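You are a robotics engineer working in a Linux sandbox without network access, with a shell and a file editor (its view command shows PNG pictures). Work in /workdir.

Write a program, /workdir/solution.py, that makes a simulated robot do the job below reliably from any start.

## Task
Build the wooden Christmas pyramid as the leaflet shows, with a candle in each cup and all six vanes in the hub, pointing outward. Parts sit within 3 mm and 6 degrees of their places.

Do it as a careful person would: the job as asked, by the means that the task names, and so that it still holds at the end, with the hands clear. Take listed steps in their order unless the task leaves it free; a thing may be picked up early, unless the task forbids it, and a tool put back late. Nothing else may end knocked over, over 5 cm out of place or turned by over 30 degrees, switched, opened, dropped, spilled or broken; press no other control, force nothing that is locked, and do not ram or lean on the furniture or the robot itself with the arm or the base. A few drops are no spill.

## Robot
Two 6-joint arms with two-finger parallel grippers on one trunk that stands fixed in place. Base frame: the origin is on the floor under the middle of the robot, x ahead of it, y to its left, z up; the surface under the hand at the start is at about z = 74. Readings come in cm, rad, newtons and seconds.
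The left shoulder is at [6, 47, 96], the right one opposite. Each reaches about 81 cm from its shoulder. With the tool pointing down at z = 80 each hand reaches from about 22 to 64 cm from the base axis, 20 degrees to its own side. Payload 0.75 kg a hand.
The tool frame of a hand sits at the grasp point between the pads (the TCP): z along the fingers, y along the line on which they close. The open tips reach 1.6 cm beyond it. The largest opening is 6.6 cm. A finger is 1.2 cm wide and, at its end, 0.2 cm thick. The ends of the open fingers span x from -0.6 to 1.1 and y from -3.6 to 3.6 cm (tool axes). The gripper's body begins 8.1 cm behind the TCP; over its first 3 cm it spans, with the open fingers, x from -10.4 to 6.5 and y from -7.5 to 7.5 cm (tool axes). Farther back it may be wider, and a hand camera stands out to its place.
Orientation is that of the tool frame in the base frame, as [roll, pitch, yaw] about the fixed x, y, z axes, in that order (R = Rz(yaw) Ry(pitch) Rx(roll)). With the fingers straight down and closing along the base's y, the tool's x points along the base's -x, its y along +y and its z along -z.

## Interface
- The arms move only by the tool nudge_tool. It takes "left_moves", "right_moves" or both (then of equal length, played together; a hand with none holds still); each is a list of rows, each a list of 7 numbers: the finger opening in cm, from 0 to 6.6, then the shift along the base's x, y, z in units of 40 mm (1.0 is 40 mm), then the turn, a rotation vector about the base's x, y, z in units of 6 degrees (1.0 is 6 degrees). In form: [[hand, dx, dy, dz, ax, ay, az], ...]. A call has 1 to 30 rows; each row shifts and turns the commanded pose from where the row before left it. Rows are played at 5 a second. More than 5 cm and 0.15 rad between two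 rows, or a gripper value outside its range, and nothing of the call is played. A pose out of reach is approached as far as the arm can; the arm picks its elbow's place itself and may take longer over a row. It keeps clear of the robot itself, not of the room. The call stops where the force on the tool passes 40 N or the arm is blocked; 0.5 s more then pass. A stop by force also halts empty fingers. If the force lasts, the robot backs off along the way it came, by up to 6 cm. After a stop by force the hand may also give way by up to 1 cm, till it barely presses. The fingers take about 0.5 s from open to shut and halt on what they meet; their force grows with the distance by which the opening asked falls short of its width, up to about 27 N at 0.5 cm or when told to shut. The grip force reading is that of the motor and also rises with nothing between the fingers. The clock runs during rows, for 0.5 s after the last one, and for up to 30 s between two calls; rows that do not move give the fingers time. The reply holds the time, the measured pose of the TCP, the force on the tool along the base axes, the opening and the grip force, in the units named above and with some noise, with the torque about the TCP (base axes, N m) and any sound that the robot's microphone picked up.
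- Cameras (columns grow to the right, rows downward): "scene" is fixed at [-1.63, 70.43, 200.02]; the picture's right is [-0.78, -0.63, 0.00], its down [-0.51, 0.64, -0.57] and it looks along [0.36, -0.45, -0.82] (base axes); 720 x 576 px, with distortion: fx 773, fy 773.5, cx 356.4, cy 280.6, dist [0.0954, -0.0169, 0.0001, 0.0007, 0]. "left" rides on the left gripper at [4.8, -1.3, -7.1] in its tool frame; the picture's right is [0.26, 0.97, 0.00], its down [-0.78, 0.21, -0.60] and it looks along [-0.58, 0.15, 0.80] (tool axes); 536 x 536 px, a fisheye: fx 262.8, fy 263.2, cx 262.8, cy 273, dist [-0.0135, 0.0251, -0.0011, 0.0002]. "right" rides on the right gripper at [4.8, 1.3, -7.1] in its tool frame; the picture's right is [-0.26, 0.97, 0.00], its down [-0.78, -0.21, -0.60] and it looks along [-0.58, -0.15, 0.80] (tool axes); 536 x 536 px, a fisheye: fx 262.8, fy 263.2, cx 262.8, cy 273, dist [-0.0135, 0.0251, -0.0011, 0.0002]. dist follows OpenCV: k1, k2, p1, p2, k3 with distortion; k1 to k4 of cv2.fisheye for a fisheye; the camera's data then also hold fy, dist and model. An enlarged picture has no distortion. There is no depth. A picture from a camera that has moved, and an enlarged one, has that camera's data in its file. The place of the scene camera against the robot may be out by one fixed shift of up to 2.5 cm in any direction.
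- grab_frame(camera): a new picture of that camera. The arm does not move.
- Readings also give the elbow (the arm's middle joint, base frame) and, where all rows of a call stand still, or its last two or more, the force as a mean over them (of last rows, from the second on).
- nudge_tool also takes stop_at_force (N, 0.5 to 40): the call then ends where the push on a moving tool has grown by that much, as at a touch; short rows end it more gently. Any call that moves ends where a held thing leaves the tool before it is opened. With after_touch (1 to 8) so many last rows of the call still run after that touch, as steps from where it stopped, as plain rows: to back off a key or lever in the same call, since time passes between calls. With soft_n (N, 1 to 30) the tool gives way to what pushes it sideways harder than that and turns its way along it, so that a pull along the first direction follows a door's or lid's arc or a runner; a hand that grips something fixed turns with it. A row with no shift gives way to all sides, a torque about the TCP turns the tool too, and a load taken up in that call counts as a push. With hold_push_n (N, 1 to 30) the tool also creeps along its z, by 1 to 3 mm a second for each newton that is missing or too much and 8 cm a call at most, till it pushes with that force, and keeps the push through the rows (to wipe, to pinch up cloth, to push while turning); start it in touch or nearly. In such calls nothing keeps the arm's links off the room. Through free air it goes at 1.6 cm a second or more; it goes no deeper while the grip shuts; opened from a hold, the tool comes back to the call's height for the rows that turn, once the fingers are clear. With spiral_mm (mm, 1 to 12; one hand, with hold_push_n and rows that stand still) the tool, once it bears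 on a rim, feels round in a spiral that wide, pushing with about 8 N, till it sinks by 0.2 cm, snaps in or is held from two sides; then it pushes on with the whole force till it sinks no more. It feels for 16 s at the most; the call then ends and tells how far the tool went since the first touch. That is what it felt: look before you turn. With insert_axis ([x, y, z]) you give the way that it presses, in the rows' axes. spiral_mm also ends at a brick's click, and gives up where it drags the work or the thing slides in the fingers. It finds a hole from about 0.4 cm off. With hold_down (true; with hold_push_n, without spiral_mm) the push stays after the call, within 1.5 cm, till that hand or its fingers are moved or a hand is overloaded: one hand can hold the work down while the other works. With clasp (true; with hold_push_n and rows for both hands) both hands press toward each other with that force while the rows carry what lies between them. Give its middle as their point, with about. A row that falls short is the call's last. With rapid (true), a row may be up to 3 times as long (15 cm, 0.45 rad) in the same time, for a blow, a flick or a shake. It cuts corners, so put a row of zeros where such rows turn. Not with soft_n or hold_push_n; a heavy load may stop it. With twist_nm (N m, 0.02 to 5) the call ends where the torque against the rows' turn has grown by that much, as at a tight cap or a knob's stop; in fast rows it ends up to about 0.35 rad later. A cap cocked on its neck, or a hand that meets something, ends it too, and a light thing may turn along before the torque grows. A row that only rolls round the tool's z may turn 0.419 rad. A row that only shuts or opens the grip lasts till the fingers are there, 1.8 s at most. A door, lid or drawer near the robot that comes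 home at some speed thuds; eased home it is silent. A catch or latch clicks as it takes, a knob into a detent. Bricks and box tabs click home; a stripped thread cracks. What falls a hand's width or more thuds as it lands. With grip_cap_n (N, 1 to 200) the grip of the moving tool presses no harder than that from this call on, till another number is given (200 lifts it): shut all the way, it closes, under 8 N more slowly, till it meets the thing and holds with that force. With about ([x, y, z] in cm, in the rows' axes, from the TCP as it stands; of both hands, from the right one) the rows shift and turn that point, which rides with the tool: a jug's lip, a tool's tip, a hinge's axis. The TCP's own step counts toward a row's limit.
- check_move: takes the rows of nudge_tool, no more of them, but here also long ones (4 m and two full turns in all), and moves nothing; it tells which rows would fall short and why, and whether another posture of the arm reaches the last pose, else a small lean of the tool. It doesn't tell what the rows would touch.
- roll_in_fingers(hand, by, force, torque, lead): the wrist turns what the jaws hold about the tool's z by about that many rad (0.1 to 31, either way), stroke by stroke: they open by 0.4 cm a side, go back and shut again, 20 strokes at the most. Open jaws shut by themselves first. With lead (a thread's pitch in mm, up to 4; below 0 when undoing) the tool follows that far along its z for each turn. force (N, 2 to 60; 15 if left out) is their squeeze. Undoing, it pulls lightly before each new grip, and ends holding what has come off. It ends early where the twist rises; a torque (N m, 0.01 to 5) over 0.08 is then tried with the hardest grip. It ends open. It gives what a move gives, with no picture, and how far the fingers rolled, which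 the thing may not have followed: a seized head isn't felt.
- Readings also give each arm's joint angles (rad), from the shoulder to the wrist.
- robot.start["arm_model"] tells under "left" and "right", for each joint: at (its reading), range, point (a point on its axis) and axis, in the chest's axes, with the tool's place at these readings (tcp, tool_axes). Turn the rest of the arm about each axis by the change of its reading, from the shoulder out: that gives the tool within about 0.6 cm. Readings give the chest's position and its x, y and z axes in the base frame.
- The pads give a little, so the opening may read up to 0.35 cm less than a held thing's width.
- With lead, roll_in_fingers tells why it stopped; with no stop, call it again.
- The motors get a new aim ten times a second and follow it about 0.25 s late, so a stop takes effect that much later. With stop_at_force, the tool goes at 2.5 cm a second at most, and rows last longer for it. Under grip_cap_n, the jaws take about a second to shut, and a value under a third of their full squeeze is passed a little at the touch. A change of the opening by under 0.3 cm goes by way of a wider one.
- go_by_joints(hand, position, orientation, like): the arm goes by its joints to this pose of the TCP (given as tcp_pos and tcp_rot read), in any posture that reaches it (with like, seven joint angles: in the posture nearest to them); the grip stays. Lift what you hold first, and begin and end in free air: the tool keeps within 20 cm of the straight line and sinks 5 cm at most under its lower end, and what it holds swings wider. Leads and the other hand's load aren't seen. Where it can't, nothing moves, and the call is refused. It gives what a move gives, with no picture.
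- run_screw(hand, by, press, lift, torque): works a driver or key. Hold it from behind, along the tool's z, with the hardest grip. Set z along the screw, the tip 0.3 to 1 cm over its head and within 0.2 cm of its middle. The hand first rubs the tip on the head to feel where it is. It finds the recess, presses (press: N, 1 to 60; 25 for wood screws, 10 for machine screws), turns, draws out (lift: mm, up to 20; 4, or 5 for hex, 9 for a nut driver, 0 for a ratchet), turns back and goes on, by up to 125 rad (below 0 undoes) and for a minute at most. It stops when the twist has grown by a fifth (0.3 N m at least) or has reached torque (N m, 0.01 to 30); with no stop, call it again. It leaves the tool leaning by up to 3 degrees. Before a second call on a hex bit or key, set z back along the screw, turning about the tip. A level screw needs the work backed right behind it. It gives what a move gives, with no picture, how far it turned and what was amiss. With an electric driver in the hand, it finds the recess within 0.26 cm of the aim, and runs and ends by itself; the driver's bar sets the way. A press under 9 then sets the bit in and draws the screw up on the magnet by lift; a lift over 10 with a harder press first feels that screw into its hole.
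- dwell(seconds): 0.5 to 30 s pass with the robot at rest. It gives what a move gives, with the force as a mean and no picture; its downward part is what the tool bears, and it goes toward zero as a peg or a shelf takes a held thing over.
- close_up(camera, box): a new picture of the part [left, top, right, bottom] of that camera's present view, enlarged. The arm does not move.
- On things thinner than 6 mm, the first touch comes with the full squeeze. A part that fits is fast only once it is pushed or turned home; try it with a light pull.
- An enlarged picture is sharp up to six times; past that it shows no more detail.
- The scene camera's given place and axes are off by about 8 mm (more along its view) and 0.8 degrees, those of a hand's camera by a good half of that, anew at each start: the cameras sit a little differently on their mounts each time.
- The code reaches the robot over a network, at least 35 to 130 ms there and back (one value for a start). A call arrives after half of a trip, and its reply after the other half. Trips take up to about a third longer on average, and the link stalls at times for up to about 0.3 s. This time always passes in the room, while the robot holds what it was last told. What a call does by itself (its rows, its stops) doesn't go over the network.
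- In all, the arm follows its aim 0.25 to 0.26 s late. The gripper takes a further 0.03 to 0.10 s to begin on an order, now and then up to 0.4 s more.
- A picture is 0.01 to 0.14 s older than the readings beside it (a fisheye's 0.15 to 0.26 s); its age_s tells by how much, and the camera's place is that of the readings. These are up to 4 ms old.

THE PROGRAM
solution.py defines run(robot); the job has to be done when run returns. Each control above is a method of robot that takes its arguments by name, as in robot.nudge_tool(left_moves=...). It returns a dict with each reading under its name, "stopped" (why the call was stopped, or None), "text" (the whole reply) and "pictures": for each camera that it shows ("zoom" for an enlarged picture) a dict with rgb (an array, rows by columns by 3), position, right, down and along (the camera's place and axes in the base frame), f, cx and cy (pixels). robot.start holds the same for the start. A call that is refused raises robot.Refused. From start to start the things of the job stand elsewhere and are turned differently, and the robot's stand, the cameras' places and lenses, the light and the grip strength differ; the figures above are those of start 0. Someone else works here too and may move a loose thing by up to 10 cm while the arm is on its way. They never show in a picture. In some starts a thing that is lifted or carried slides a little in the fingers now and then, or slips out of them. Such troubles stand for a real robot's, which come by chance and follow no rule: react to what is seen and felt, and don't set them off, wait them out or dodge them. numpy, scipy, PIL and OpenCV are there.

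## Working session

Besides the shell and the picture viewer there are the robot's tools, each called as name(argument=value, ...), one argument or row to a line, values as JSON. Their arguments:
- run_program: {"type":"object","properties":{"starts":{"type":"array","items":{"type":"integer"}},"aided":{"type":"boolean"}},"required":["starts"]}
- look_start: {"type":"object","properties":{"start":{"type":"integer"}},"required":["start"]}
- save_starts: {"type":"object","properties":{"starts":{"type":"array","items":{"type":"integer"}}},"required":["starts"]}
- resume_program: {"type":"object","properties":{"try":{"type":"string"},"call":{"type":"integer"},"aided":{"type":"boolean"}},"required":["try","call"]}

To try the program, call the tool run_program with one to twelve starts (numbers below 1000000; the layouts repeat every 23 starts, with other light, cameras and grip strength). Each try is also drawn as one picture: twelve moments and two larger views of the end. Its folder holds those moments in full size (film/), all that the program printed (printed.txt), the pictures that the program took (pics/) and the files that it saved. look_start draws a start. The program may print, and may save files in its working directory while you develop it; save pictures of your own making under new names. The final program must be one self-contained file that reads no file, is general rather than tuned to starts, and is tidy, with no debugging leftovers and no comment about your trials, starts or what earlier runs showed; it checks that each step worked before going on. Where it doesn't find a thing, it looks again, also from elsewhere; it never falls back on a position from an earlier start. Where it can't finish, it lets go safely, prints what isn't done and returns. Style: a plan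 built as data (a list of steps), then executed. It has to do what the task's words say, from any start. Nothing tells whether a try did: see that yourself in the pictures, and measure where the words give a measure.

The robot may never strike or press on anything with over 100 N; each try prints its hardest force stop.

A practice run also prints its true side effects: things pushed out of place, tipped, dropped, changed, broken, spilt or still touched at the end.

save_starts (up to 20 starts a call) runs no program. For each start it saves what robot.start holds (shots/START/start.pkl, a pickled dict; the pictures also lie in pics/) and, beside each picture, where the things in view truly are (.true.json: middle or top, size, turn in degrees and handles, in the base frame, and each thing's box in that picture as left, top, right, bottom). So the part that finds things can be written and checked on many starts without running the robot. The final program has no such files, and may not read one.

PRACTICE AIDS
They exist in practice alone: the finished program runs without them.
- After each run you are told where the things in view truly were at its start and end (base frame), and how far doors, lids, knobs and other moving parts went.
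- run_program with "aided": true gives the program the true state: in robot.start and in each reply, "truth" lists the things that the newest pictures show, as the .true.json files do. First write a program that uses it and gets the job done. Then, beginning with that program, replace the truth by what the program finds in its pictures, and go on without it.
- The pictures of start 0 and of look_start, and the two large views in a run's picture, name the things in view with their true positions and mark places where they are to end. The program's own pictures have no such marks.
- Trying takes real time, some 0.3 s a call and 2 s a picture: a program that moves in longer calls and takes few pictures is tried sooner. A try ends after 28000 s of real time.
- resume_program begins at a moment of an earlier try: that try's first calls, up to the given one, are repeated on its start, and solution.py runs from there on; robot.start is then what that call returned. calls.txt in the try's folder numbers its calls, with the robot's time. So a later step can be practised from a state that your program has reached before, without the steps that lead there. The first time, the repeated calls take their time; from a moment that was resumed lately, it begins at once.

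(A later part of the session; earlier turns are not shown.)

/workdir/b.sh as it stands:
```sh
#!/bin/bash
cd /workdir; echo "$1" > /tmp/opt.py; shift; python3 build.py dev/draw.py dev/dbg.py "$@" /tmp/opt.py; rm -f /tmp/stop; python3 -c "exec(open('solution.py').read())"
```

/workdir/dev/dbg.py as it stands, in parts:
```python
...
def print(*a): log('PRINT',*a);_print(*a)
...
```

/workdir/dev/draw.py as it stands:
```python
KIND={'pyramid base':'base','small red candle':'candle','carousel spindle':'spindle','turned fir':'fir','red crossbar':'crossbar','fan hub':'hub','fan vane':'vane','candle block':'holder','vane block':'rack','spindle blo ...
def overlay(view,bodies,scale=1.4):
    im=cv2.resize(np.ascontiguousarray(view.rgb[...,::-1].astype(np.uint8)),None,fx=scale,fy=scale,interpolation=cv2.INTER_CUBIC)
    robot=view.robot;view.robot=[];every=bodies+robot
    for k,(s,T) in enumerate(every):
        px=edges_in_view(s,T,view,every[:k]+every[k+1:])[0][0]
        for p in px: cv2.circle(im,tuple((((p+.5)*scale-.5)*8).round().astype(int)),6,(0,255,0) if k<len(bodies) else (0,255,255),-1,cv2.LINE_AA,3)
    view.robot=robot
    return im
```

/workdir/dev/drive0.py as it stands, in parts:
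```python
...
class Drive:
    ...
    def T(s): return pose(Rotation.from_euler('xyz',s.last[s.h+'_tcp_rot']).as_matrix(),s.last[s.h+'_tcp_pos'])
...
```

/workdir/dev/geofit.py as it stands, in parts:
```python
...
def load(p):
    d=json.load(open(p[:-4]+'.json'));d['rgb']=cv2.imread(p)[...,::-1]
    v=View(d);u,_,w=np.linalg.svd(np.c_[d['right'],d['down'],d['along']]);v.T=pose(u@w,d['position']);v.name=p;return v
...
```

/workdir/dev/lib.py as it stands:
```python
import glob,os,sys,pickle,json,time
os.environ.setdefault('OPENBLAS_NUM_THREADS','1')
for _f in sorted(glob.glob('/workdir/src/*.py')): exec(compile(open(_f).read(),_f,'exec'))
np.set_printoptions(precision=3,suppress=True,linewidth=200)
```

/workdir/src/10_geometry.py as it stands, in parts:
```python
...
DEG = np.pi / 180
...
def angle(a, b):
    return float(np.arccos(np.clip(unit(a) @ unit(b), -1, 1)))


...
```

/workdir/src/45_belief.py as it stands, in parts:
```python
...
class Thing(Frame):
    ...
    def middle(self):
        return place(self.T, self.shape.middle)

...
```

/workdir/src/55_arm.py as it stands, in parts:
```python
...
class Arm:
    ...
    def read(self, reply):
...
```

```bash
cd /workdir && ls runs/030_start125/pics/*.png | sed 's/.*\///;s/.png//' | sort -n | head -110 | tr '\n' ' '; echo; sed -n '225,330p' runs/030_start125/calls.txt | awk '{printf "%s:%s:%s ",$1,$2,substr($4,1,1)}'; ls runs/030_start125/film; cat sh.py
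```

```text
000_left 000_right 000_scene 007_left 011_left 015_left 018_left 022_left 026_left 032_right 035_right 039_right 043_right 046_right 050_right 056_zoom 058_left 061_zoom 065_zoom 071_zoom 075_left 077_zoom 086_zoom 091_right 096_right 100_right 105_right 108_right 112_right 115_right 119_right 122_right 127_left 130_left 134_left 137_left 141_left 144_zoom 148_left 151_left 155_left 158_left 162_left 165_left 168_left 172_left 175_left 178_left 183_right 186_right 189_right 193_right 196_right 199_right 204_zoom 206_left 209_zoom 212_zoom 218_zoom 222_left 224_zoom 236_zoom 241_zoom 243_right 246_zoom 249_zoom 254_zoom 258_zoom 260_right 264_zoom 266_zoom 269_zoom 271_zoom 286_zoom 288_zoom 294_zoom 296_left 299_zoom 302_zoom 307_zoom 311_zoom 313_left 318_zoom 320_zoom 323_zoom 325_zoom 343_zoom 345_zoom 352_zoom 354_left 357_zoom 360_zoom 365_zoom 368_zoom 370_left 375_zoom 377_zoom 380_zoom 382_zoom 398_zoom 400_zoom 405_left 408_left 412_left 417_left 421_left 424_left 427_left 430_left 433_left 
225:405.9:n 226:412.2:n 227:413.3:d 228:413.4:c 229:414.5:d 230:414.6:c 231:415.8:n 232:416.9:d 233:417.0:c 234:418.1:d 235:418.2:c 236:419.2:n 237:420.2:n 238:421.4:n 239:422.6:n 240:423.9:n 241:425.3:n 242:426.7:n 243:428.1:n 244:429.5:n 245:430.5:n 246:431.9:n 247:434.0:n 248:435.1:d 249:435.2:c 250:436.3:d 251:436.4:c 252:443.1:n 253:449.8:n 254:451.7:n 255:452.8:d 256:452.9:c 257:454.0:d 258:454.1:g 259:456.6:n 260:457.6:d 261:457.7:c 262:459.1:n 263:460.2:d 264:460.3:c 265:462.1:n 266:463.4:n 267:465.8:n 268:467.1:d 269:467.1:c 270:473.5:n 271:474.6:d 272:474.7:c 273:475.8:d 274:475.9:g 275:478.3:n 276:485.1:n 277:485.9:n 278:486.9:d 279:487.1:c 280:488.2:d 281:488.2:c 282:489.4:n 283:490.5:d 284:490.6:c 285:491.7:d 286:491.8:c 287:492.8:n 288:493.8:n 289:494.7:n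 290:495.7:n 291:497.0:n 292:498.2:n 293:499.4:n 294:500.8:n 295:502.2:n 296:503.6:n 297:505.0:n 298:506.4:n 299:507.4:n 300:508.7:n 301:510.9:n 302:512.0:d 303:512.1:c 304:513.2:d 305:513.2:c 306:519.9:n 307:520.7:n 308:527.4:n 309:528.9:n 310:530.0:d 311:530.1:c 312:531.2:d 313:531.3:g 314:533.7:n 315:534.8:d 316:534.9:c 317:536.3:n 318:537.4:d 319:537.4:c 320:539.2:n 321:540.6:n 322:543.0:n 323:544.1:d 324:544.2:c 325:550.1:n 326:551.2:d 327:551.3:c 328:552.4:d 329:552.5:g 330:554.9:n 00_0s.png
01_51s.png
02_122s.png
03_208s.png
04_325s.png
05_499s.png
06_825s.png
07_1026s.png
08_1278s.png
09_1577s.png
10_1952s.png
11_2376s.png
import sys,cv2,numpy as np
run=sys.argv[1].replace('_','_start');cols=int(sys.argv[2]);size=int(sys.argv[3])
ims=[cv2.resize(cv2.imread(f'/workdir/runs/{run}/o/{n}.jpg'),(size,size),interpolation=cv2.INTER_AREA) for n in sys.argv[4:]]
ims+=[0*ims[0]]*(-len(ims)%cols)
cv2.imwrite('/workdir/m.png',np.vstack([np.hstack(ims[i:i+cols]) for i in range(0,len(ims),cols)]))
```

```bash
cd /workdir && cat > raw.py <<'E'
import sys,cv2,numpy as np,glob
run=sys.argv[1].replace('_','_start');cols=int(sys.argv[2]);size=int(sys.argv[3]);ims=[]
for n in sys.argv[4:]:
    im=cv2.resize(cv2.imread(glob.glob(f'/workdir/runs/{run}/pics/{int(n):03d}_*.png')[0]),(size,size),interpolation=cv2.INTER_AREA)
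    cv2.putText(im,n,(4,16),0,.5,(255,255,255),1,cv2.LINE_AA);ims.append(im)
ims+=[0*ims[0]]*(-len(ims)%cols)
cv2.imwrite('/workdir/m.png',np.vstack([np.hstack(ims[i:i+cols]) for i in range(0,len(ims),cols)]))
E
python3 raw.py 030_125 4 340 365 368 375 377 380 382 398 400 405 408 412 417; sed -n '330,372p' runs/030_start125/calls.txt | awk '{printf "%s:%s:%s ",$1,$2,substr($4,1,1)}'
```

```text
330:554.9:n 331:560.8:n 332:561.9:d 333:562.0:c 334:563.1:d 335:563.1:c 336:564.2:n 337:565.2:d 338:565.3:c 339:566.4:d 340:566.5:c 341:567.5:n 342:568.5:n 343:569.9:n 344:571.1:n 345:572.3:n 346:573.5:n 347:574.6:n 348:576.0:n 349:577.4:n 350:578.8:n 351:580.2:n 352:581.1:n 353:582.5:n 354:584.7:n 355:585.8:d 356:585.9:c 357:587.0:d 358:587.0:c 359:592.9:n 360:598.3:n 361:599.4:d 362:599.5:g 363:604.8:n 364:605.9:d 365:606.0:g 366:612.8:n 367:614.0:n 368:615.1:d 369:615.1:g 370:622.4:n 371:624.0:n 372:625.0:d 
```

View /workdir/m.png

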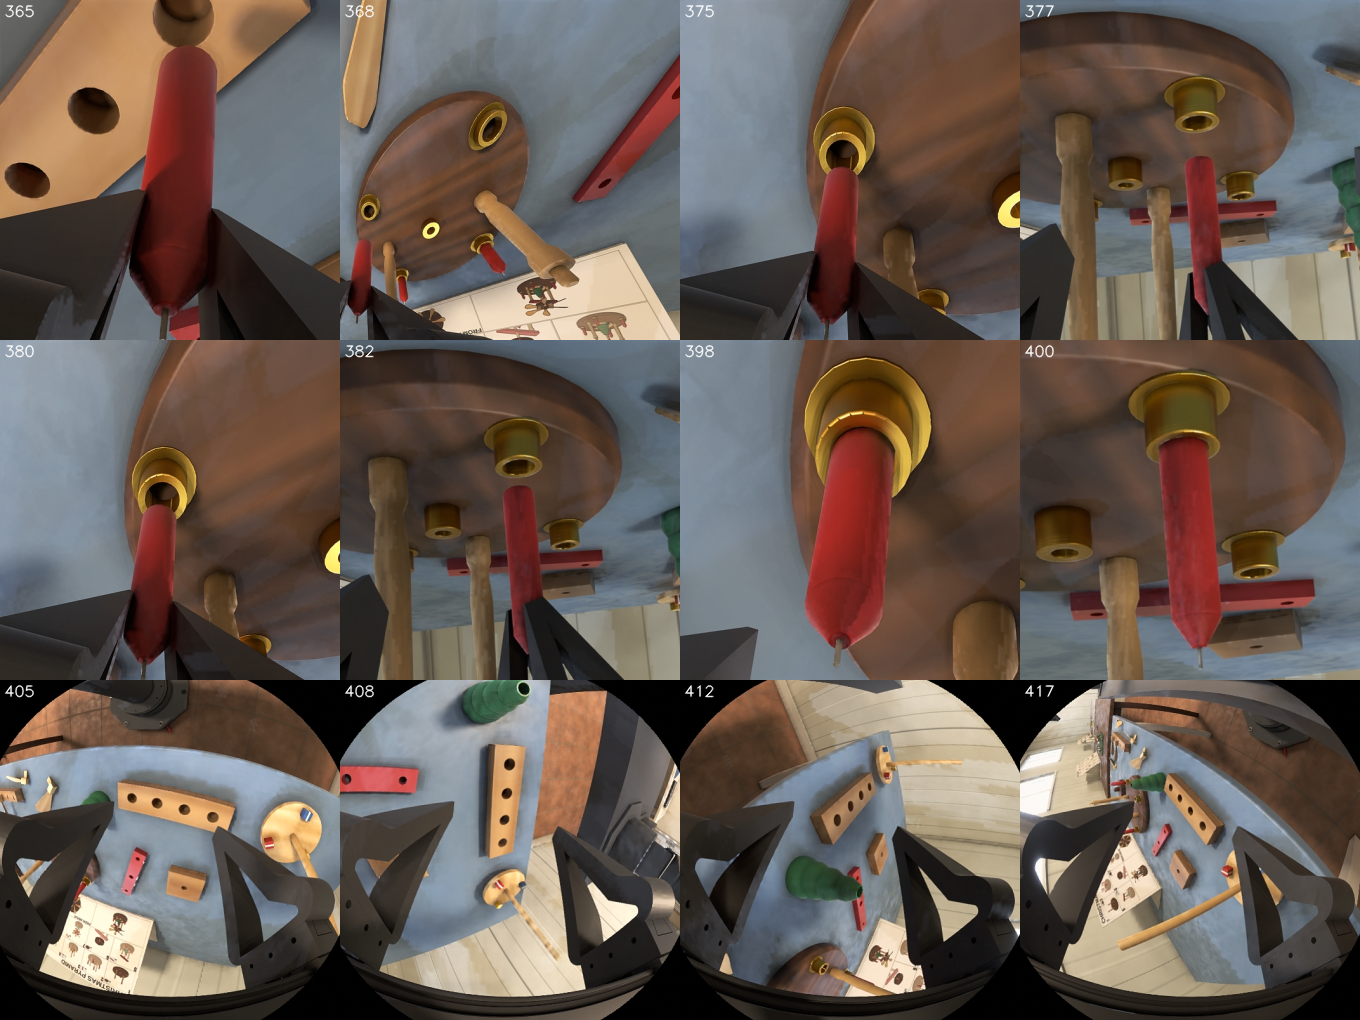

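```bash
cd /workdir && python3 raw.py 030_125 4 340 56 58 61 65 71 75 77 86 91 96 100 105; sed -n '40,85p' runs/030_start125/calls.txt | awk '{printf "%s:%s:%s ",$1,$2,substr($4,1,1)}'; for n in 061 065 071 077 086; do python3 -c "import json;d=json.load(open('runs/030_start125/pics/${n}_zoom.json'));print(d['position'],d['along'])"; done
```

```text
40:66.7:g 41:89.8:n 42:93.8:n 43:94.9:d 44:95.0:c 45:96.1:d 46:96.2:g 47:98.7:n 48:99.7:d 49:99.8:c 50:101.2:n 51:102.3:d 52:102.4:c 53:104.2:n 54:105.6:n 55:108.0:n 56:109.1:d 57:109.2:c 58:115.3:n 59:116.4:d 60:116.5:g 61:117.7:d 62:117.7:c 63:119.3:n 64:120.7:n 65:122.1:n 66:123.1:n 67:124.5:n 68:126.8:n 69:127.9:d 70:128.0:c 71:133.8:n 72:139.4:n 73:140.5:d 74:140.6:g 75:147.3:n 76:148.5:n 77:149.6:d 78:149.7:g 79:154.9:n 80:155.9:d 81:156.0:g 82:162.7:n 83:164.1:n 84:165.2:d 85:165.3:g [31.5, 40.71, 91.73] [0.4834, -0.534, -0.6937]
[31.61, 40.58, 89.65] [0.4873, -0.5276, -0.6958]
[31.7, 40.36, 91.2] [0.4951, -0.5357, -0.684]
[29.03, 2.62, 90.49] [0.5537, -0.4545, -0.6978]
[28.65, 3.25, 92.79] [0.5538, -0.4507, -0.7001]
```

View /workdir/m.png

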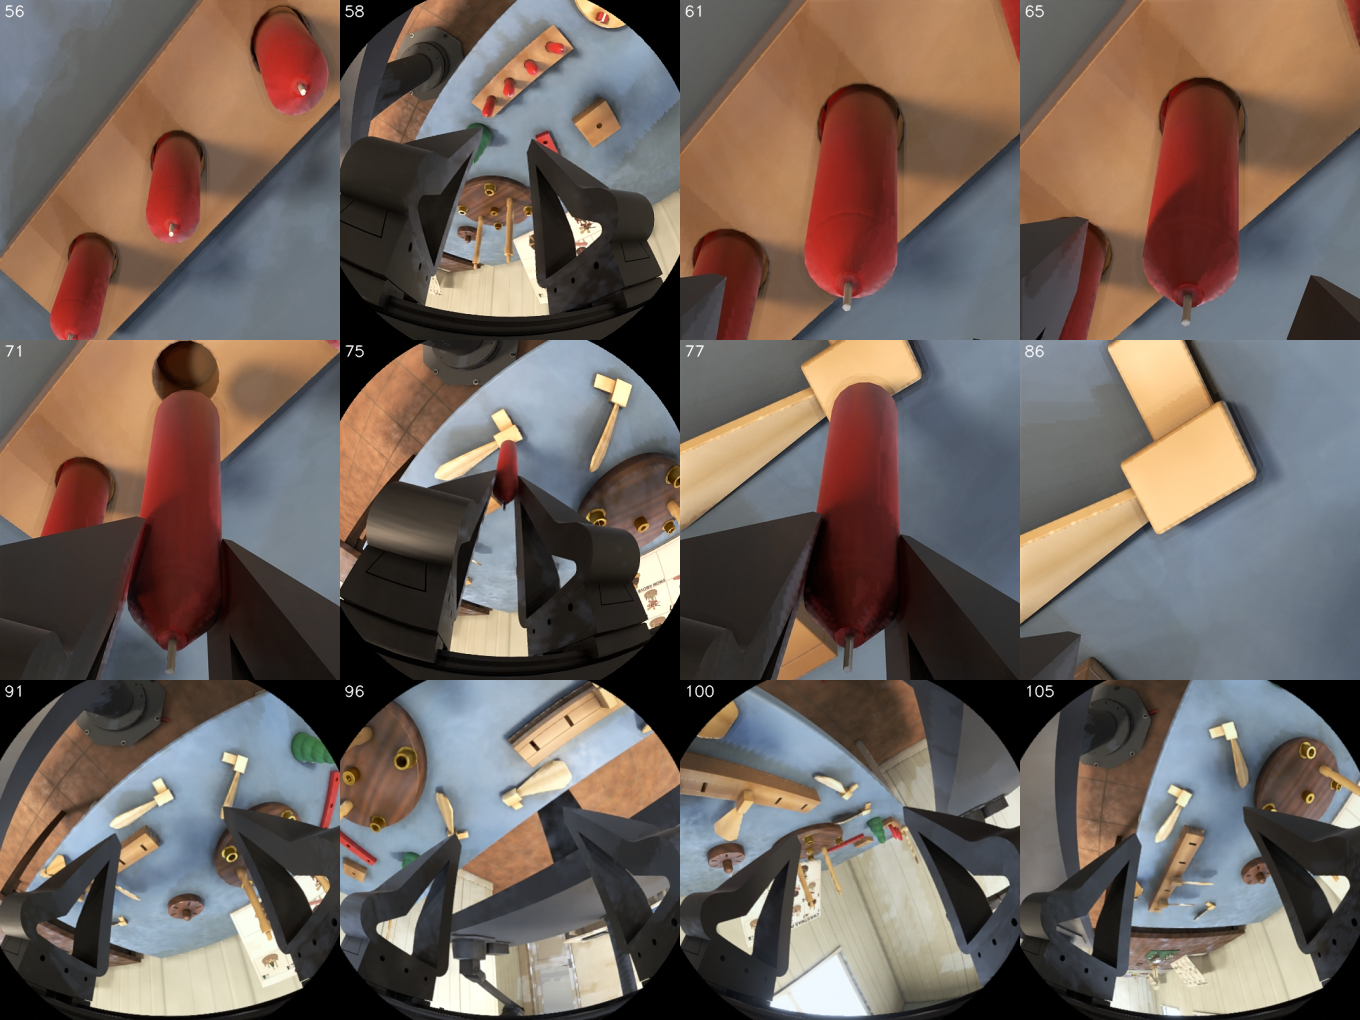

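```bash
cd /workdir && cat sur.sh dev/sur.py; cat src/45_belief.py; ./b.sh "D.limit=5400;D.stop='candle 1'"
```

```text
cd /workdir; ls -d runs/$1 | sed -e 's/runs.//' -e 's/start//' | xargs -n3 -P2 python3 dev/sur.py 2>&1 | cut -c1-200
exec(open('/workdir/dev/ld.py').read())
class Fake:
    def __init__(s,start): s.start=start
Arm.glide=lambda *a:None
MARK=[];_find=Search.find
def find(s,shape,*a):
    r=_find(s,shape,*a);MARK.append((shape,r));return r
Search.find=find
def truth(st):
    T={}
    for f in glob.glob(f'/workdir/shots/{st%23}/pics/*.true.json'):
        J=json.load(open(f))
        for u in (J['things'] if isinstance(J,dict) else J): T[tuple(u['centre'])]=u
    return list(T.values())
def go(run,show=False):
    global overview
    t0=time.time();MARK.clear();d='/workdir/runs/%s/'%run.replace('_','_start')
    c=load(run,min(int(f[:-4]) for f in os.listdir(d+'s')));views=wides(run,0,42,c)[:12];start=dict(views[0].readings,pictures={})
    for h in SIDE: start['pictures'][h]=dict(json.load(open(d+f'pics/000_{h}.json')),rgb=cv2.imread(d+f'pics/000_{h}.png'))
    cell=Cell(Fake(start));cell.reply=views[-1].readings
    for v in views: v.arm=cell.arms[v.arm.hand]
    def overview(arm,stray):
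        if stray: raise Setback
        return [v for v in views if v.arm is arm]
    try: survey(cell)
    except Setback: pass
    tr=truth(int(run[4:]));out=[]
    E=[min([t.middle-u['centre'] for u in tr if KIND.get(u['name'])==t.kind!='leaflet'],key=norm,default=np.full(3,np.nan)) for t in cell.things];med=np.nanmedian(E,0)
    for t,e in zip(cell.things,E):
        m=min([r for s,r in MARK if s is t.shape and r[1] is not None],key=lambda r:norm(r[1][:3,3]-t.T[:3,3]))[0];e=norm(e-med)
        if m<.62 or e>.6: out.append(f"{t.kind[:3]} {m*100:.0f}/{e*10:.0f}"+'!!'*int(e>.75))
    miss=[u['centre'] for u in tr if KIND.get(u['name']) not in (None,'leaflet') and min(norm(t.middle-med-u['centre']) for t in cell.things)>1.5]
    g=Search([],[]).floor.reshape(-1,3);p=g[cell.inland(g)>0]
    print(run,p.min(0)[:2].astype(int),p.max(0)[:2].astype(int),' '.join(out),'%.0fs'%(time.time()-t0),[(k,round(float(r[0]),2)) for s,r in MARK for k in SHAPES if SHAPES[k] is s and r[0]<FOUND] or '',miss or '',[int((np.arctan2(*cell.kit[0].T[1::-1,0])/DEG-u['yaw']+90)%180-90) for u in tr if KIND.get(u['name'])=='base'],flush=True)
    if show:
        ims=[overlay(views[i],cell.bodies(),.8) for i in show];cv2.imwrite('/workdir/m.png',np.vstack([np.hstack(ims[:3]),np.hstack(ims[3:])]))
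    return cell,views
if __name__=='__main__':
    for st in sys.argv[1:]: go(st,range(6,12) if len(sys.argv)==2 else None)
# ---------------------------------------------------------------- one estimate of arms, cameras and things

def adjoint(T):
    R = T[:3, :3]
    return np.block([[R, np.cross(T[:3, 3], R.T).T], [0 * R, R]])


def spread(shift, spin, R=np.eye(3)):
    """A pose covariance from deviations along and about the outer axes, in the axes R."""
    axes = np.kron(np.eye(2), R)
    return axes.T @ np.diag(np.r_[np.ones(3) * shift, np.ones(3) * spin] ** 2) @ axes


class Belief:
    """A Kalman filter over a tree of nodes, each of which rides on its parent."""

    def __init__(self):
        self.nodes, self.cov = [], np.zeros((0, 0))

    def add(self, node, cov):
        node.slots = slice(len(self.cov), len(self.cov) + len(cov))
        self.cov = block_diag(self.cov, cov)
        self.nodes.append(node)

    def rates(self, node, other=None):
        """How each error moves the node against the other one, in the node's axes."""
        rates = np.zeros((6, len(self.cov)))
        for link, sign in ((node, 1), (other, -1)):
            while link is not None:
                rates[:, link.slots] += sign * link.rates()
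                link = link.parent
        return adjoint(inverse(node.T)) @ rates

    def fade(self, slots, keep, cov):
        self.cov[slots] *= keep
        self.cov[:, slots] *= keep
        self.cov[slots, slots] += cov

    def correct(self, rates, before, after, change):
        gain = np.linalg.solve(before, rates @ self.cov).T
        self.cov -= gain @ (before - after) @ gain.T
        self.cov = (self.cov + self.cov.T) / 2
        step = gain @ change
        for node in self.nodes:
            node.correct(step[node.slots])


class Frame:
    def __init__(self, belief, parent, local, cov):
        self.belief, self.parent, self.local = belief, parent, local
        belief.add(self, cov)

    @property
    def T(self):
        return self.local if self.parent is None else self.parent.T @ self.local

    def rates(self):
        return adjoint(self.T)

    def correct(self, step):
        self.local = self.local @ twist(step)

    def doubt(self, shift, spin, about):
        """The covariance of shifts along and turns about the axes of another pose."""
        between = adjoint(inverse(self.T) @ about)
        return between @ spread(shift, spin) @ between.T

    def loosen(self, shift, spin, about):
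        self.belief.fade(self.slots, 1, self.doubt(shift, spin, about))

    def put(self, parent, T, shift, spin, about):
        """Forget the old place: the frame now rides on the parent, at about T."""
        self.parent, self.local = parent, T if parent is None else inverse(parent.T) @ T
        self.belief.fade(self.slots, 0, self.doubt(shift, spin, about))


class Thing(Frame):
    def __init__(self, belief, kind):
        super().__init__(belief, None, np.eye(4), np.eye(6))
        self.kind, self.shape = kind, SHAPES[kind]
        self.found, self.handled, self.failures, self.nudges = False, False, [], 0
        self.origin = self.seat = self.grip = None

    @property
    def stack(self):
        """The thing and those on which it rides."""
        return [self] + (self.parent.stack if isinstance(self.parent, Thing) else [])

    @property
    def body(self):
        return self.shape, self.T

    @property
    def middle(self):
        return place(self.T, self.shape.middle)

    def slacken(self):
        """Allow for what the thing may have crept since it was last seen."""
        if self.grip:
            self.loosen(0.01, 0.004, self.parent.T @ pose(p=PINCH))
        elif self.parent:
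            self.loosen(self.shape.play[0] + 0.002, self.shape.play, self.T)
        else:
            self.loosen([0.05, 0.05, 0], 0.003 * Z, pose(p=self.middle))

    def upset(self):
        """The covariance of the sudden shifts that the thing may suffer."""
        if self.grip:
            return self.doubt([0.4, 0.1, 0.4], [0.05, 0.15, 0.05], self.parent.T @ pose(p=PINCH))
        if self.parent:
            return self.doubt([0.02, 0.02, 0.3], 4 * self.shape.play, self.T)
        return self.doubt([0.5, 0.5, 0.05], [0.01, 0.01, 0.15], pose(p=self.middle))

    def lay(self, T, doubt):
        """The thing is loose, at about T; unless it leans on something, the table settles its height and tilt."""
        shape, flat, self.seat = self.shape, on_table(self.shape, T), None
        spin, middle = min(2 * doubt / shape.radius, 0.15), pose(p=place(T, shape.middle))
        if not shape.portable or abs(headroom([(shape, T)])) < 0.25 and angle(flat[:3, 2], T[:3, 2]) < 0.06:
            self.put(None, flat, [doubt, doubt, 0.01], [shape.rocking, shape.rocking, spin], middle)
        else:
            self.put(None, T, doubt, spin, middle)


# ---------------------------------------------------------------- fitting a shape's edges to pictures

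Fit = namedtuple("Fit", "T change cov quality seen")


def edges_in_view(shape, T, view, blockers):
    eye = unplace(T, view.T[:3, 3])
    points, along, side, colour, rim = shape.outline(eye)
    C = inverse(view.T) @ T
    pixels, normals, scale = view.frames(place(C, points), along @ C[:3, :3].T, side @ C[:3, :3].T)
    probes = points + 0.03 * side + 0.06 * unit(eye - points)
    keep = ~shape.hides(eye, probes, -0.015)
    whole = keep.sum()
    keep &= view.holds(pixels)
    blockers = blockers + [body for body in view.robot if body[0] is not shape]
    keep[keep] = ~concealed(blockers, view.T[:3, 3], place(T, (probes + np.outer(colour == HOLE, 0.2 * Z))[keep]))
    if shape.plain:
        rim[rim & keep] = ~shape.hides(eye, 3 * probes[rim & keep] - 2 * eye + 0.3 * side[rim & keep], 0)
    rates = scale[:, None] * np.c_[side, np.cross(points, side)]
    share = keep.sum() / np.clip(whole, 1, 200)
    return [v[keep] for v in (pixels, normals, colour.astype(int), rim, scale, rates)], share


def settle_on_edges(rates, offsets, weights, noise, stiffness, so_far, steps, widths):
    """Pull each trial step onto the edges with a narrowing tolerance and keep the best one."""
    trust = min(1.0, 60 / len(rates))
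    products = (rates[:, :, None] * rates[:, None]).reshape(-1, 36)
    for width in widths:
        variance = noise ** 2 + width ** 2
        misses = (offsets - (steps @ rates.T)[..., None]).astype(np.float32)
        votes = weights * np.exp(-np.minimum(misses ** 2 / (2 * variance[:, None]).astype(np.float32), 30))
        support = votes.sum(-1)
        pull = trust / (support + 0.1) / variance
        normal = stiffness + ((support * pull) @ products).reshape(-1, 6, 6)
        worth = trust * np.log1p(support / 0.1).sum(1) - 0.5 * ((steps + so_far) @ stiffness * (steps + so_far)).sum(1)
        force = ((votes * offsets).sum(-1) * pull) @ rates - stiffness @ so_far
        steps = np.linalg.solve(normal, force[..., None])[..., 0]
    best = worth.argmax()
    return steps[best], np.linalg.inv(normal[best]), support[best]


def fit(shape, start, cov, views, blockers):
    """The pose near start that lays the shape's edges on those in the views; None if too little shows."""
    T, change, doubt, stiffness = start, np.zeros(6), cov, np.linalg.inv(cov)
    for stage in range(5):
        parts, seen, widest = [], 0, 0
        for view in views:
            (pixels, normals, colour, rim, scale, rates), share = edges_in_view(shape, T, view, blockers)
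            if len(pixels) >= 8:
                reach = int(min(3 * np.sqrt(np.percentile((rates @ doubt * rates).sum(1), 90)) + 4, 48))
                parts.append((rates, *view.edges_near(pixels, normals, colour, rim, reach), scale, rim))
                seen, widest = max(seen, share), max(widest, reach)
        if not parts:
            return None
        rates, offsets, weights, scale, rim = map(np.concatenate, zip(*parts))
        steps = np.zeros((1, 6))
        if stage < 2 and widest > 7:
            steps = np.vstack([steps, 1.2 * RANDOM.multivariate_normal(np.zeros(6), doubt, widest, method="eigh")])
        widths = np.r_[np.geomspace(widest / 5, 0.7, 7), 0.5]
        step, after, support = settle_on_edges(rates, offsets, weights, np.hypot(0.6, 0.015 * scale), stiffness,
                                               change, steps, widths)
        T = T @ twist(step)
        change = np.r_[gap(np.eye(4), inverse(start) @ T)]
        doubt = 2 * after + 0.02 * np.outer(step, step) + (0.04 * cov if stage == 0 else 0)
        if np.abs(rates @ step).max() < 2.5:
            break
    return Fit(T, change, after, np.average(np.minimum(support / 0.25, 1), weights=0.3 + 0.7 * rim), seen)
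```

run_program(
  starts=[115,125],
  aided=true,
)

```text
start 115: the program ran to its end; ended at 251 s after 111 calls; force stops 0; side effects: none; picture: runs/031_start115/film.png
truly, at the start (base frame, cm): pyramid base middle [51.9, 6.3, 83.0], turned -102.0 degrees; small red candle middle [35.3, 35.8, 78.1], turned -97.0 degrees; small red candle middle [34.8, 31.8, 78.1], turned -97.0 degrees; small red candle middle [34.3, 27.9, 78.1], turned -97.0 degrees; small red candle middle [33.8, 23.9, 78.1], turned -97.0 degrees; carousel spindle middle [43.1, 35.7, 83.4], turned -73.0 degrees; turned fir middle [60.2, 24.9, 78.0], turned -69.0 degrees; red crossbar middle [69.0, 39.8, 74.6], turned 152.0 degrees; fan hub middle [55.5, -17.7, 76.6], turned -89.0 degrees; fan vane middle [41.2, -11.1, 76.6], turned -2.0 degrees; fan vane middle [41.1, -16.1, 76.6], turned -2.0 degrees; fan vane middle [58.9, -28.5, 75.0], turned 35.0 degrees; fan vane middle [31.7, -28.4, 75.9], turned -62.0 degrees; fan vane middle [47.2, -30.5, 75.0], turned -23.0 degrees; fan vane middle [46.9, -46.0, 75.0], turned 50.0 degrees; vane block middle [36.6, -23.5, 75.3], turned -92.0 degrees
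truly, at the end (base frame, cm): pyramid base middle [51.9, 6.3, 83.0], turned -102.0 degrees; small red candle middle [35.3, 35.8, 78.1], turned -97.0 degrees; small red candle middle [34.8, 31.8, 78.1], turned -97.0 degrees; small red candle middle [34.3, 27.9, 78.1], turned -97.0 degrees; small red candle middle [33.8, 23.9, 78.1], turned -97.0 degrees; carousel spindle middle [43.1, 35.7, 83.4], turned -73.0 degrees; turned fir middle [60.2, 24.9, 78.0], turned -69.0 degrees; red crossbar middle [69.0, 39.8, 74.6], turned 152.0 degrees; fan hub middle [55.5, -17.7, 76.6], turned -89.0 degrees; fan vane middle [41.2, -11.1, 76.6], turned -2.0 degrees; fan vane middle [41.1, -16.1, 76.6], turned -2.0 degrees; fan vane middle [58.9, -28.5, 75.0], turned 35.0 degrees; fan vane middle [31.7, -28.4, 75.9], turned -62.0 degrees; fan vane middle [47.2, -30.5, 75.0], turned -23.0 degrees; fan vane middle [46.9, -46.0, 75.0], turned 50.0 degrees; candle block middle [34.6, 29.9, 75.0], turned -97.0 degrees
Not done: candle 1 in a cup, candle 2 in a cup, candle 3 in a cup, candle 4 in a cup, spindle in the bearing, fir over the spindle, crossbar on the posts, hub on the spindle, vane 1 in the hub, vane 2 in the hub, vane 3 in the hub, vane 4 in the hub, vane 5 in the hub, vane 6 in the hub

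start 125: the program ran to its end; ended at 81 s after 41 calls; force stops 0; side effects: none; picture: runs/031_start125/film.png
truly, at the start (base frame, cm): pyramid base middle [54.8, 9.0, 83.0], turned -90.0 degrees; small red candle middle [36.2, 43.8, 78.1], turned -92.0 degrees; small red candle middle [36.0, 39.8, 78.1], turned -92.0 degrees; small red candle middle [35.8, 35.8, 78.1], turned -92.0 degrees; small red candle middle [35.7, 31.8, 78.1], turned -92.0 degrees; carousel spindle middle [35.4, 55.7, 83.9], turned -81.0 degrees; turned fir middle [38.4, 24.0, 78.0], turned -42.0 degrees; red crossbar middle [54.4, 30.0, 74.6], turned -18.0 degrees; fan hub middle [60.0, -13.9, 76.6], turned 137.0 degrees; fan vane middle [32.2, -4.8, 75.0], turned -99.0 degrees; fan vane middle [37.6, 7.6, 75.0], turned -47.0 degrees; fan vane middle [41.9, -18.5, 76.6], turned 0.0 degrees; fan vane middle [54.0, -36.6, 75.0], turned -110.0 degrees; fan vane middle [41.8, -28.5, 76.6], turned 0.0 degrees; fan vane middle [30.6, -28.5, 75.0], turned 79.0 degrees; candle block middle [35.9, 37.8, 75.0], turned -92.0 degrees
truly, at the end (base frame, cm): pyramid base middle [54.8, 9.0, 83.0], turned -90.0 degrees; small red candle middle [36.2, 43.8, 78.1], turned -92.0 degrees; small red candle middle [36.0, 39.8, 78.1], turned -92.0 degrees; small red candle middle [35.8, 35.8, 78.1], turned -92.0 degrees; small red candle middle [35.7, 31.8, 78.1], turned -92.0 degrees; carousel spindle middle [35.4, 55.7, 83.9], turned -81.0 degrees; turned fir middle [38.4, 24.0, 78.0], turned -42.0 degrees; red crossbar middle [54.4, 30.0, 74.6], turned -18.0 degrees; fan hub middle [60.0, -13.9, 76.6], turned 137.0 degrees; fan vane middle [32.2, -4.8, 75.0], turned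 -99.0 degrees; fan vane middle [37.6, 7.6, 75.0], turned -47.0 degrees; fan vane middle [41.9, -18.5, 76.6], turned 0.0 degrees; fan vane middle [54.0, -36.6, 75.0], turned -110.0 degrees; fan vane middle [41.8, -28.5, 76.6], turned 0.0 degrees; fan vane middle [30.6, -28.5, 75.0], turned 79.0 degrees; candle block middle [35.9, 37.8, 75.0], turned -92.0 degrees
Not done: candle 1 in a cup, candle 2 in a cup, candle 3 in a cup, candle 4 in a cup, spindle in the bearing, fir over the spindle, crossbar on the posts, hub on the spindle, vane 1 in the hub, vane 2 in the hub, vane 3 in the hub, vane 4 in the hub, vane 5 in the hub, vane 6 in the hub
```

```bash
cd /workdir && grep -h missing runs/031_*/log.txt; cat > /tmp/a.py <<'E'
exec(open('/workdir/dev/ld.py').read())
np.set_printoptions(precision=1)
for r in ('031_115','031_125'):
    c=load(r,200)
    print(r,[(t.kind[:3],t.found,*t.middle.round(1).tolist(),round(angle(t.T[:3,2],Z)/DEG)) for t in c.kit if t.kind in('vane','stand','rack')])
E
python3 /tmp/a.py; python3 dev/sur.py 031_125 031_125; python3 dev/sur.py 031_115
```

```text
[110] == missing []
[40] == missing []
031_115 [('rac', True, 36.2, -23.6, 75.3, 0), ('sta', True, 49.9, 37.3, 75.0, 0), ('van', True, 40.7, -16.2, 76.6, 2), ('van', True, 40.8, -11.2, 76.6, 2), ('van', True, 46.6, -46.1, 75.1, 76), ('van', True, 46.8, -30.6, 75.1, 76), ('van', True, 58.5, -28.6, 75.1, 76), ('van', True, 78.6, -18.7, 76.9, 141)]
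031_125 [('rac', True, 37.5, -20.8, 75.3, 0), ('sta', True, 51.7, 42.4, 75.0, 0), ('van', True, 41.7, -18.3, 76.6, 2), ('van', True, 41.7, -28.3, 76.6, 2), ('van', True, 37.3, 7.9, 75.1, 76), ('van', True, 30.5, -28.3, 75.1, 77), ('van', True, 54.0, -36.4, 75.1, 76), ('van', True, 32.0, -4.6, 75.1, 77)]
031_125 [ 30 -52] [101  74]  11s   [0]
031_125 [ 30 -52] [101  74]  11s   [0]
031_115 [ 30 -57] [100  69] rac 61/nan van 49/499!! 24s  [[31.7, -28.4, 75.9]] [0]
```

View /workdir/m.png

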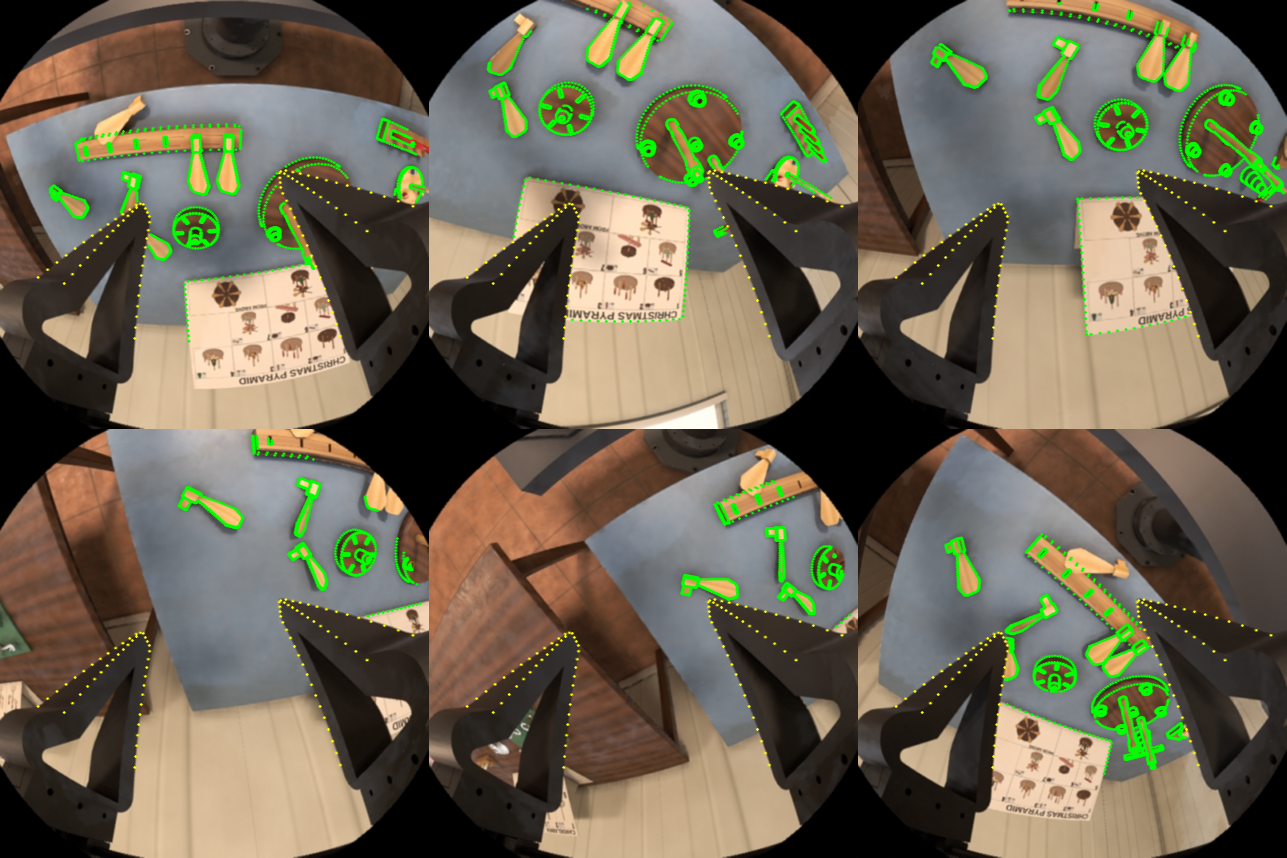

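```bash
cd /workdir && cat src/20_shape.py; ./b.sh "D.limit=330;D.stop='candle 2'"
```

```text
# ---------------------------------------------------------------- shapes

PALE, DARK, RED, GREEN, BRASS, BLACK, PAPER, BLUE, HOLE = range(9)


class Shape:
    """A rigid body as edges to look for, surface points and convex solids."""

    def __init__(self):
        self.edges, self.limbs, self.skin, self.hulls = [], [], [], []
        self.portable, self.rocking, self.play = False, 0.002, np.full(3, 0.0003)

    def edge(self, points, along, first, second, colour, bevel=0.0):
        """Edge points between two faces, given by their normals."""
        ones = np.ones((len(points), 1))
        self.edges.append(np.hstack([points, ones * along, ones * first, ones * second, ones * colour, ones * bevel]))

    def line(self, a, b, first, second, colour, bevel=0.0):
        length = norm(b - a)
        points = a + shares(length, 0.2 + length / 25, 2)[:, None] * (b - a)
        self.edge(points, unit(b - a), first, second, colour, bevel)

    def cover(self, points, normals, colour):
        ones = np.ones((len(points), 1))
        self.skin.append(np.hstack([points, ones * normals, ones * colour]))

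    def turned(self, profile, colour, at=(0, 0, 0)):
        """A lathe part; the profile lists (radius, height) from the foot up."""
        path = np.array([(0, profile[0][1]), *profile, (0, profile[-1][1])], float)
        steps = np.diff(path, axis=0)
        normals = unit(steps[:, ::-1] * [1, -1])
        run = []
        for i, (r, z) in enumerate(profile):
            a, b = normals[i], normals[i + 1]
            bend = np.arctan2(a[0] * b[1] - a[1] * b[0], a @ b)
            if abs(bend) > 0.6:
                out = ring(int(16 + 7 * r))
                self.edge(at + r * out + z * Z, np.cross(Z, out), a[0] * out + a[1] * Z, b[0] * out + b[1] * Z, colour)
            run.append(at + r * ring(24 if r > 3 else 10) + z * Z)
            if bend < -0.01 or i == len(profile) - 1:
                if np.ptp(np.vstack(run)[:, 2]) > 0.05:
                    self.hulls.append(np.vstack(run))
                run = run[-1:]
        for start, step, n in zip(path, steps, normals):
            if abs(n[0]) > 0.5 and norm(step) > 0.25:
                for r, z in start + shares(norm(step), 0.25 + norm(step) / 25)[:, None] * step:
                    self.limbs.append([[*(at + z * Z), r, *n, colour]])
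            for r, z in start + shares(norm(step), 0.7 + norm(step) / 15)[:, None] * step:
                out = ring(int(5 + 4 * r), z)
                self.cover(at + r * out + z * Z, n[0] * out + n[1] * Z, colour)
        return self

    def prism(self, outline, low, high, colour, T=np.eye(4), bevel=0.0):
        """A convex outline, listed anticlockwise, drawn up from low to high."""
        flat = np.array(outline, float)
        foot, top = (place(T, np.c_[flat, np.full(len(flat), z)]) for z in (low, high))
        up = T[:3, 2]
        sides = unit(np.cross(np.roll(foot, -1, 0) - foot, up))
        for i, side in enumerate(sides):
            j = (i + 1) % len(flat)
            self.line(foot[i], foot[j], side, -up, colour, bevel)
            self.line(top[i], top[j], side, up, colour, bevel)
            self.line(foot[i], top[i], sides[i - 1], side, colour, bevel)
            for s in shares(high - low, 0.7):
                spread = shares(norm(foot[j] - foot[i]), 0.9)[:, None] * (foot[j] - foot[i])
                self.cover(foot[i] + spread + s * (high - low) * up, side, colour)
        size = np.ptp(flat, axis=0)
        grid = np.meshgrid(*(flat[:, k].min() + size[k] * shares(size[k], 0.45 + size[k] / 30) for k in (0, 1)))
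        face = place(T, np.c_[grid[0].ravel(), grid[1].ravel(), np.full(grid[0].size, low)])
        face = face[(face @ sides.T < (foot * sides).sum(1)).all(1)]
        self.cover(face, -up, colour)
        self.cover(face + (high - low) * up, up, colour)
        self.hulls.append(np.vstack([foot, top]))
        return self

    def box(self, low, high, colour, bevel=0.0):
        outline = [(low[0], low[1]), (high[0], low[1]), (high[0], high[1]), (low[0], high[1])]
        return self.prism(outline, low[2], high[2], colour, bevel=bevel)

    def bore(self, at, radius, facing=Z):
        out = ring(16)
        self.edge(at + radius * out, np.cross(Z, out), facing, -out, HOLE)
        return self

    def slot(self, T, length, width):
        corners = place(T, np.array([(-1, -1, 0), (1, -1, 0), (1, 1, 0), (-1, 1, 0)]) * [length / 2, width / 2, 0])
        for a, b in zip(corners, np.roll(corners, -1, 0)):
            self.line(a, b, Z, unit(np.cross(Z, b - a)), HOLE)
        return self

    def done(self):
        self.edges, self.skin = np.vstack(self.edges), np.vstack(self.skin)
        self.limbs = np.vstack(self.limbs) if self.limbs else np.zeros((0, 7))
        self.round = len(self.limbs) > 0
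        self.solids = [np.unique(ConvexHull(h).equations.round(4) + 0.0, axis=0) for h in self.hulls]
        self.planes, self.splits = np.vstack(self.solids), np.cumsum([len(s) for s in self.solids])[:-1]
        self.colour, self.plain = int(self.skin[0, 6]), np.ptp(self.skin[:, 6]) == 0
        self.middles = np.array([(h.min(0) + h.max(0)) / 2 for h in self.hulls])
        self.radii = np.array([norm(h - m, axis=1).max() for h, m in zip(self.hulls, self.middles)])
        self.corners = np.vstack(self.hulls)
        self.low, self.high = self.corners.min(0), self.corners.max(0)
        self.middle = (self.low + self.high) / 2
        self.radius = norm(self.corners - self.middle, axis=1).max()
        cloud = np.vstack([self.corners, self.edges[:, :3], self.skin[:, :3]])
        self.cloud = cloud[np.unique(np.round(cloud / (0.3 + self.radius / 22)), axis=0, return_index=True)[1]]
        return self

    @cached_property
    def rests(self):
        """The poses in which the body can lie on the table, upright first."""
        if not self.portable:
            return [pose(p=TABLE * Z)]
        weights = [ConvexHull(h).volume for h in self.hulls]
        centre = np.average([h.mean(0) for h in self.hulls], axis=0, weights=weights)
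        faces = ConvexHull(self.corners).equations
        found = {}
        for *down, offset in faces[np.argsort(faces[:, 2])]:
            height = -offset - centre @ down
            if (faces[:, :3] @ (centre + height * np.array(down)) + faces[:, 3]).max() < 1e-6:
                found.setdefault(round(height, 1), pose(turn_onto(np.array(down), -Z), (TABLE - offset) * Z))
        return [T for k, (height, T) in enumerate(found.items()) if k == 0 or height < min(found) + 2.5]

    def hides(self, eye, points, margin):
        """Which points lie behind or inside the body, seen from the eye."""
        hidden = np.zeros(len(points), bool)
        rays = points - eye
        to = self.middles - eye
        near = (to * to).sum(1) - (unit(rays) @ to.T) ** 2 < (self.radii + max(margin, 0)) ** 2
        for k in np.flatnonzero(near.any(0)):
            pick = np.flatnonzero(near[:, k] & ~hidden)
            planes = self.solids[k]
            rate = rays[pick] @ planes[:, :3].T + 1e-12
            cut = (margin - planes[:, :3] @ eye - planes[:, 3]) / rate
            enter = np.where(rate < 0, cut, 0).max(1, initial=0)
            hidden[pick] = enter < np.where(rate > 0, cut, 1).min(1, initial=1)
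        return hidden

    def beyond(self, points):
        """How far each point lies outside the bounding box."""
        return np.maximum(points - self.high, self.low - points).max(-1)

    def distances(self, points):
        """A lower bound of each point's distance from the body; below zero inside."""
        heights = self.planes[:, :3] @ points.T + self.planes[:, 3:]
        return np.min([part.max(0) for part in np.split(heights, self.splits)], axis=0)

    def distance(self, points, limit):
        points = points[self.beyond(points) < limit]
        return min(limit, self.distances(points).min()) if len(points) else limit

    def outline(self, eye):
        """Edge points that face the eye: place, direction, outward side, colour, whether on the silhouette."""
        P, along, first, second = (self.edges[:, k:k + 3] for k in (0, 3, 6, 9))
        colour, bevel = self.edges[:, 12], self.edges[:, 13:]
        view = unit(eye - P)
        a, b = (first * view).sum(1), (second * view).sum(1)
        hole = colour == HOLE
        side = unit(np.cross(view, along))
        side *= np.sign((side * np.where(hole[:, None], second, first + second)).sum(1, keepdims=True) + 1e-9)
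        rim = (np.minimum(a, b) < 0) & ~hole
        keep = np.where(hole, a > 0.15, (np.maximum(a, b) > 0) & (rim | (np.minimum(a, b) > 0.2)))
        keep &= np.abs((along * view).sum(1)) < 0.97
        core = (first + second) / (1 + (first * second).sum(1, keepdims=True))
        P = P + bevel * (np.where(rim[:, None], side, unit(core)) - core)
        centre, r, nr, nz = self.limbs[:, :3], *self.limbs[:, 3:6].T
        to = eye - centre
        cosine = (nr * r - nz * to[:, 2]) / (nr * np.hypot(to[:, 0], to[:, 1]) + 1e-9)
        found = [(P[keep], along[keep], side[keep], colour[keep], rim[keep])]
        keep = np.abs(cosine) < 0.9
        for way in (-1, 1):
            a = np.arctan2(to[:, 1], to[:, 0]) + way * np.arccos(np.clip(cosine, -1, 1))
            out = np.c_[np.cos(a), np.sin(a), 0 * a]
            limb = (centre + r[:, None] * out, nr[:, None] * Z - nz[:, None] * out,
                    nr[:, None] * out + nz[:, None] * Z, self.limbs[:, 6], keep)
            found.append([v[keep] for v in limb])
        return [np.concatenate(v) for v in zip(*found)]
```

run_program(
  starts=[125],
  aided=true,
)

```text
start 125: the program ran to its end; ended at 209 s after 128 calls; force stops 0; side effects: none; picture: runs/032_start125/film.png
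truly, at the start (base frame, cm): pyramid base middle [54.8, 9.0, 83.0], turned -90.0 degrees; small red candle middle [36.2, 43.8, 78.1], turned -92.0 degrees; small red candle middle [36.0, 39.8, 78.1], turned -92.0 degrees; small red candle middle [35.8, 35.8, 78.1], turned -92.0 degrees; small red candle middle [35.7, 31.8, 78.1], turned -92.0 degrees; carousel spindle middle [35.4, 55.7, 83.9], turned -81.0 degrees; turned fir middle [38.4, 24.0, 78.0], turned -42.0 degrees; red crossbar middle [54.4, 30.0, 74.6], turned -18.0 degrees; fan hub middle [60.0, -13.9, 76.6], turned 137.0 degrees; fan vane middle [32.2, -4.8, 75.0], turned -99.0 degrees; fan vane middle [37.6, 7.6, 75.0], turned -47.0 degrees; fan vane middle [41.9, -18.5, 76.6], turned 0.0 degrees; fan vane middle [54.0, -36.6, 75.0], turned -110.0 degrees; fan vane middle [41.8, -28.5, 76.6], turned 0.0 degrees; fan vane middle [30.6, -28.5, 75.0], turned 79.0 degrees; candle block middle [35.9, 37.8, 75.0], turned -92.0 degrees
truly, at the end (base frame, cm): pyramid base middle [54.8, 9.1, 83.0], turned -89.0 degrees; small red candle middle [36.2, 43.8, 78.1], turned -92.0 degrees; small red candle middle [61.4, 2.7, 79.8], turned -134.0 degrees; small red candle middle [35.8, 35.8, 78.1], turned -92.0 degrees; small red candle middle [35.7, 31.8, 78.1], turned -92.0 degrees; carousel spindle middle [35.4, 55.7, 83.9], turned -81.0 degrees; turned fir middle [38.4, 24.0, 78.0], turned -42.0 degrees; red crossbar middle [54.4, 30.0, 74.6], turned -18.0 degrees; fan hub middle [60.0, -13.9, 76.6], turned 137.0 degrees; fan vane middle [32.2, -4.8, 75.0], turned -99.0 degrees; fan vane middle [37.6, 7.6, 75.0], turned -47.0 degrees; fan vane middle [41.9, -18.5, 76.6], turned 0.0 degrees; fan vane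 middle [54.0, -36.6, 75.0], turned -110.0 degrees; fan vane middle [41.8, -28.5, 76.6], turned 0.0 degrees; fan vane middle [30.6, -28.5, 75.0], turned 79.0 degrees; candle block middle [35.9, 37.8, 75.0], turned -92.0 degrees
Not done: candle 2 in a cup, candle 3 in a cup, candle 4 in a cup, spindle in the bearing, fir over the spindle, crossbar on the posts, hub on the spindle, vane 1 in the hub, vane 2 in the hub, vane 3 in the hub, vane 4 in the hub, vane 5 in the hub, vane 6 in the hub
```

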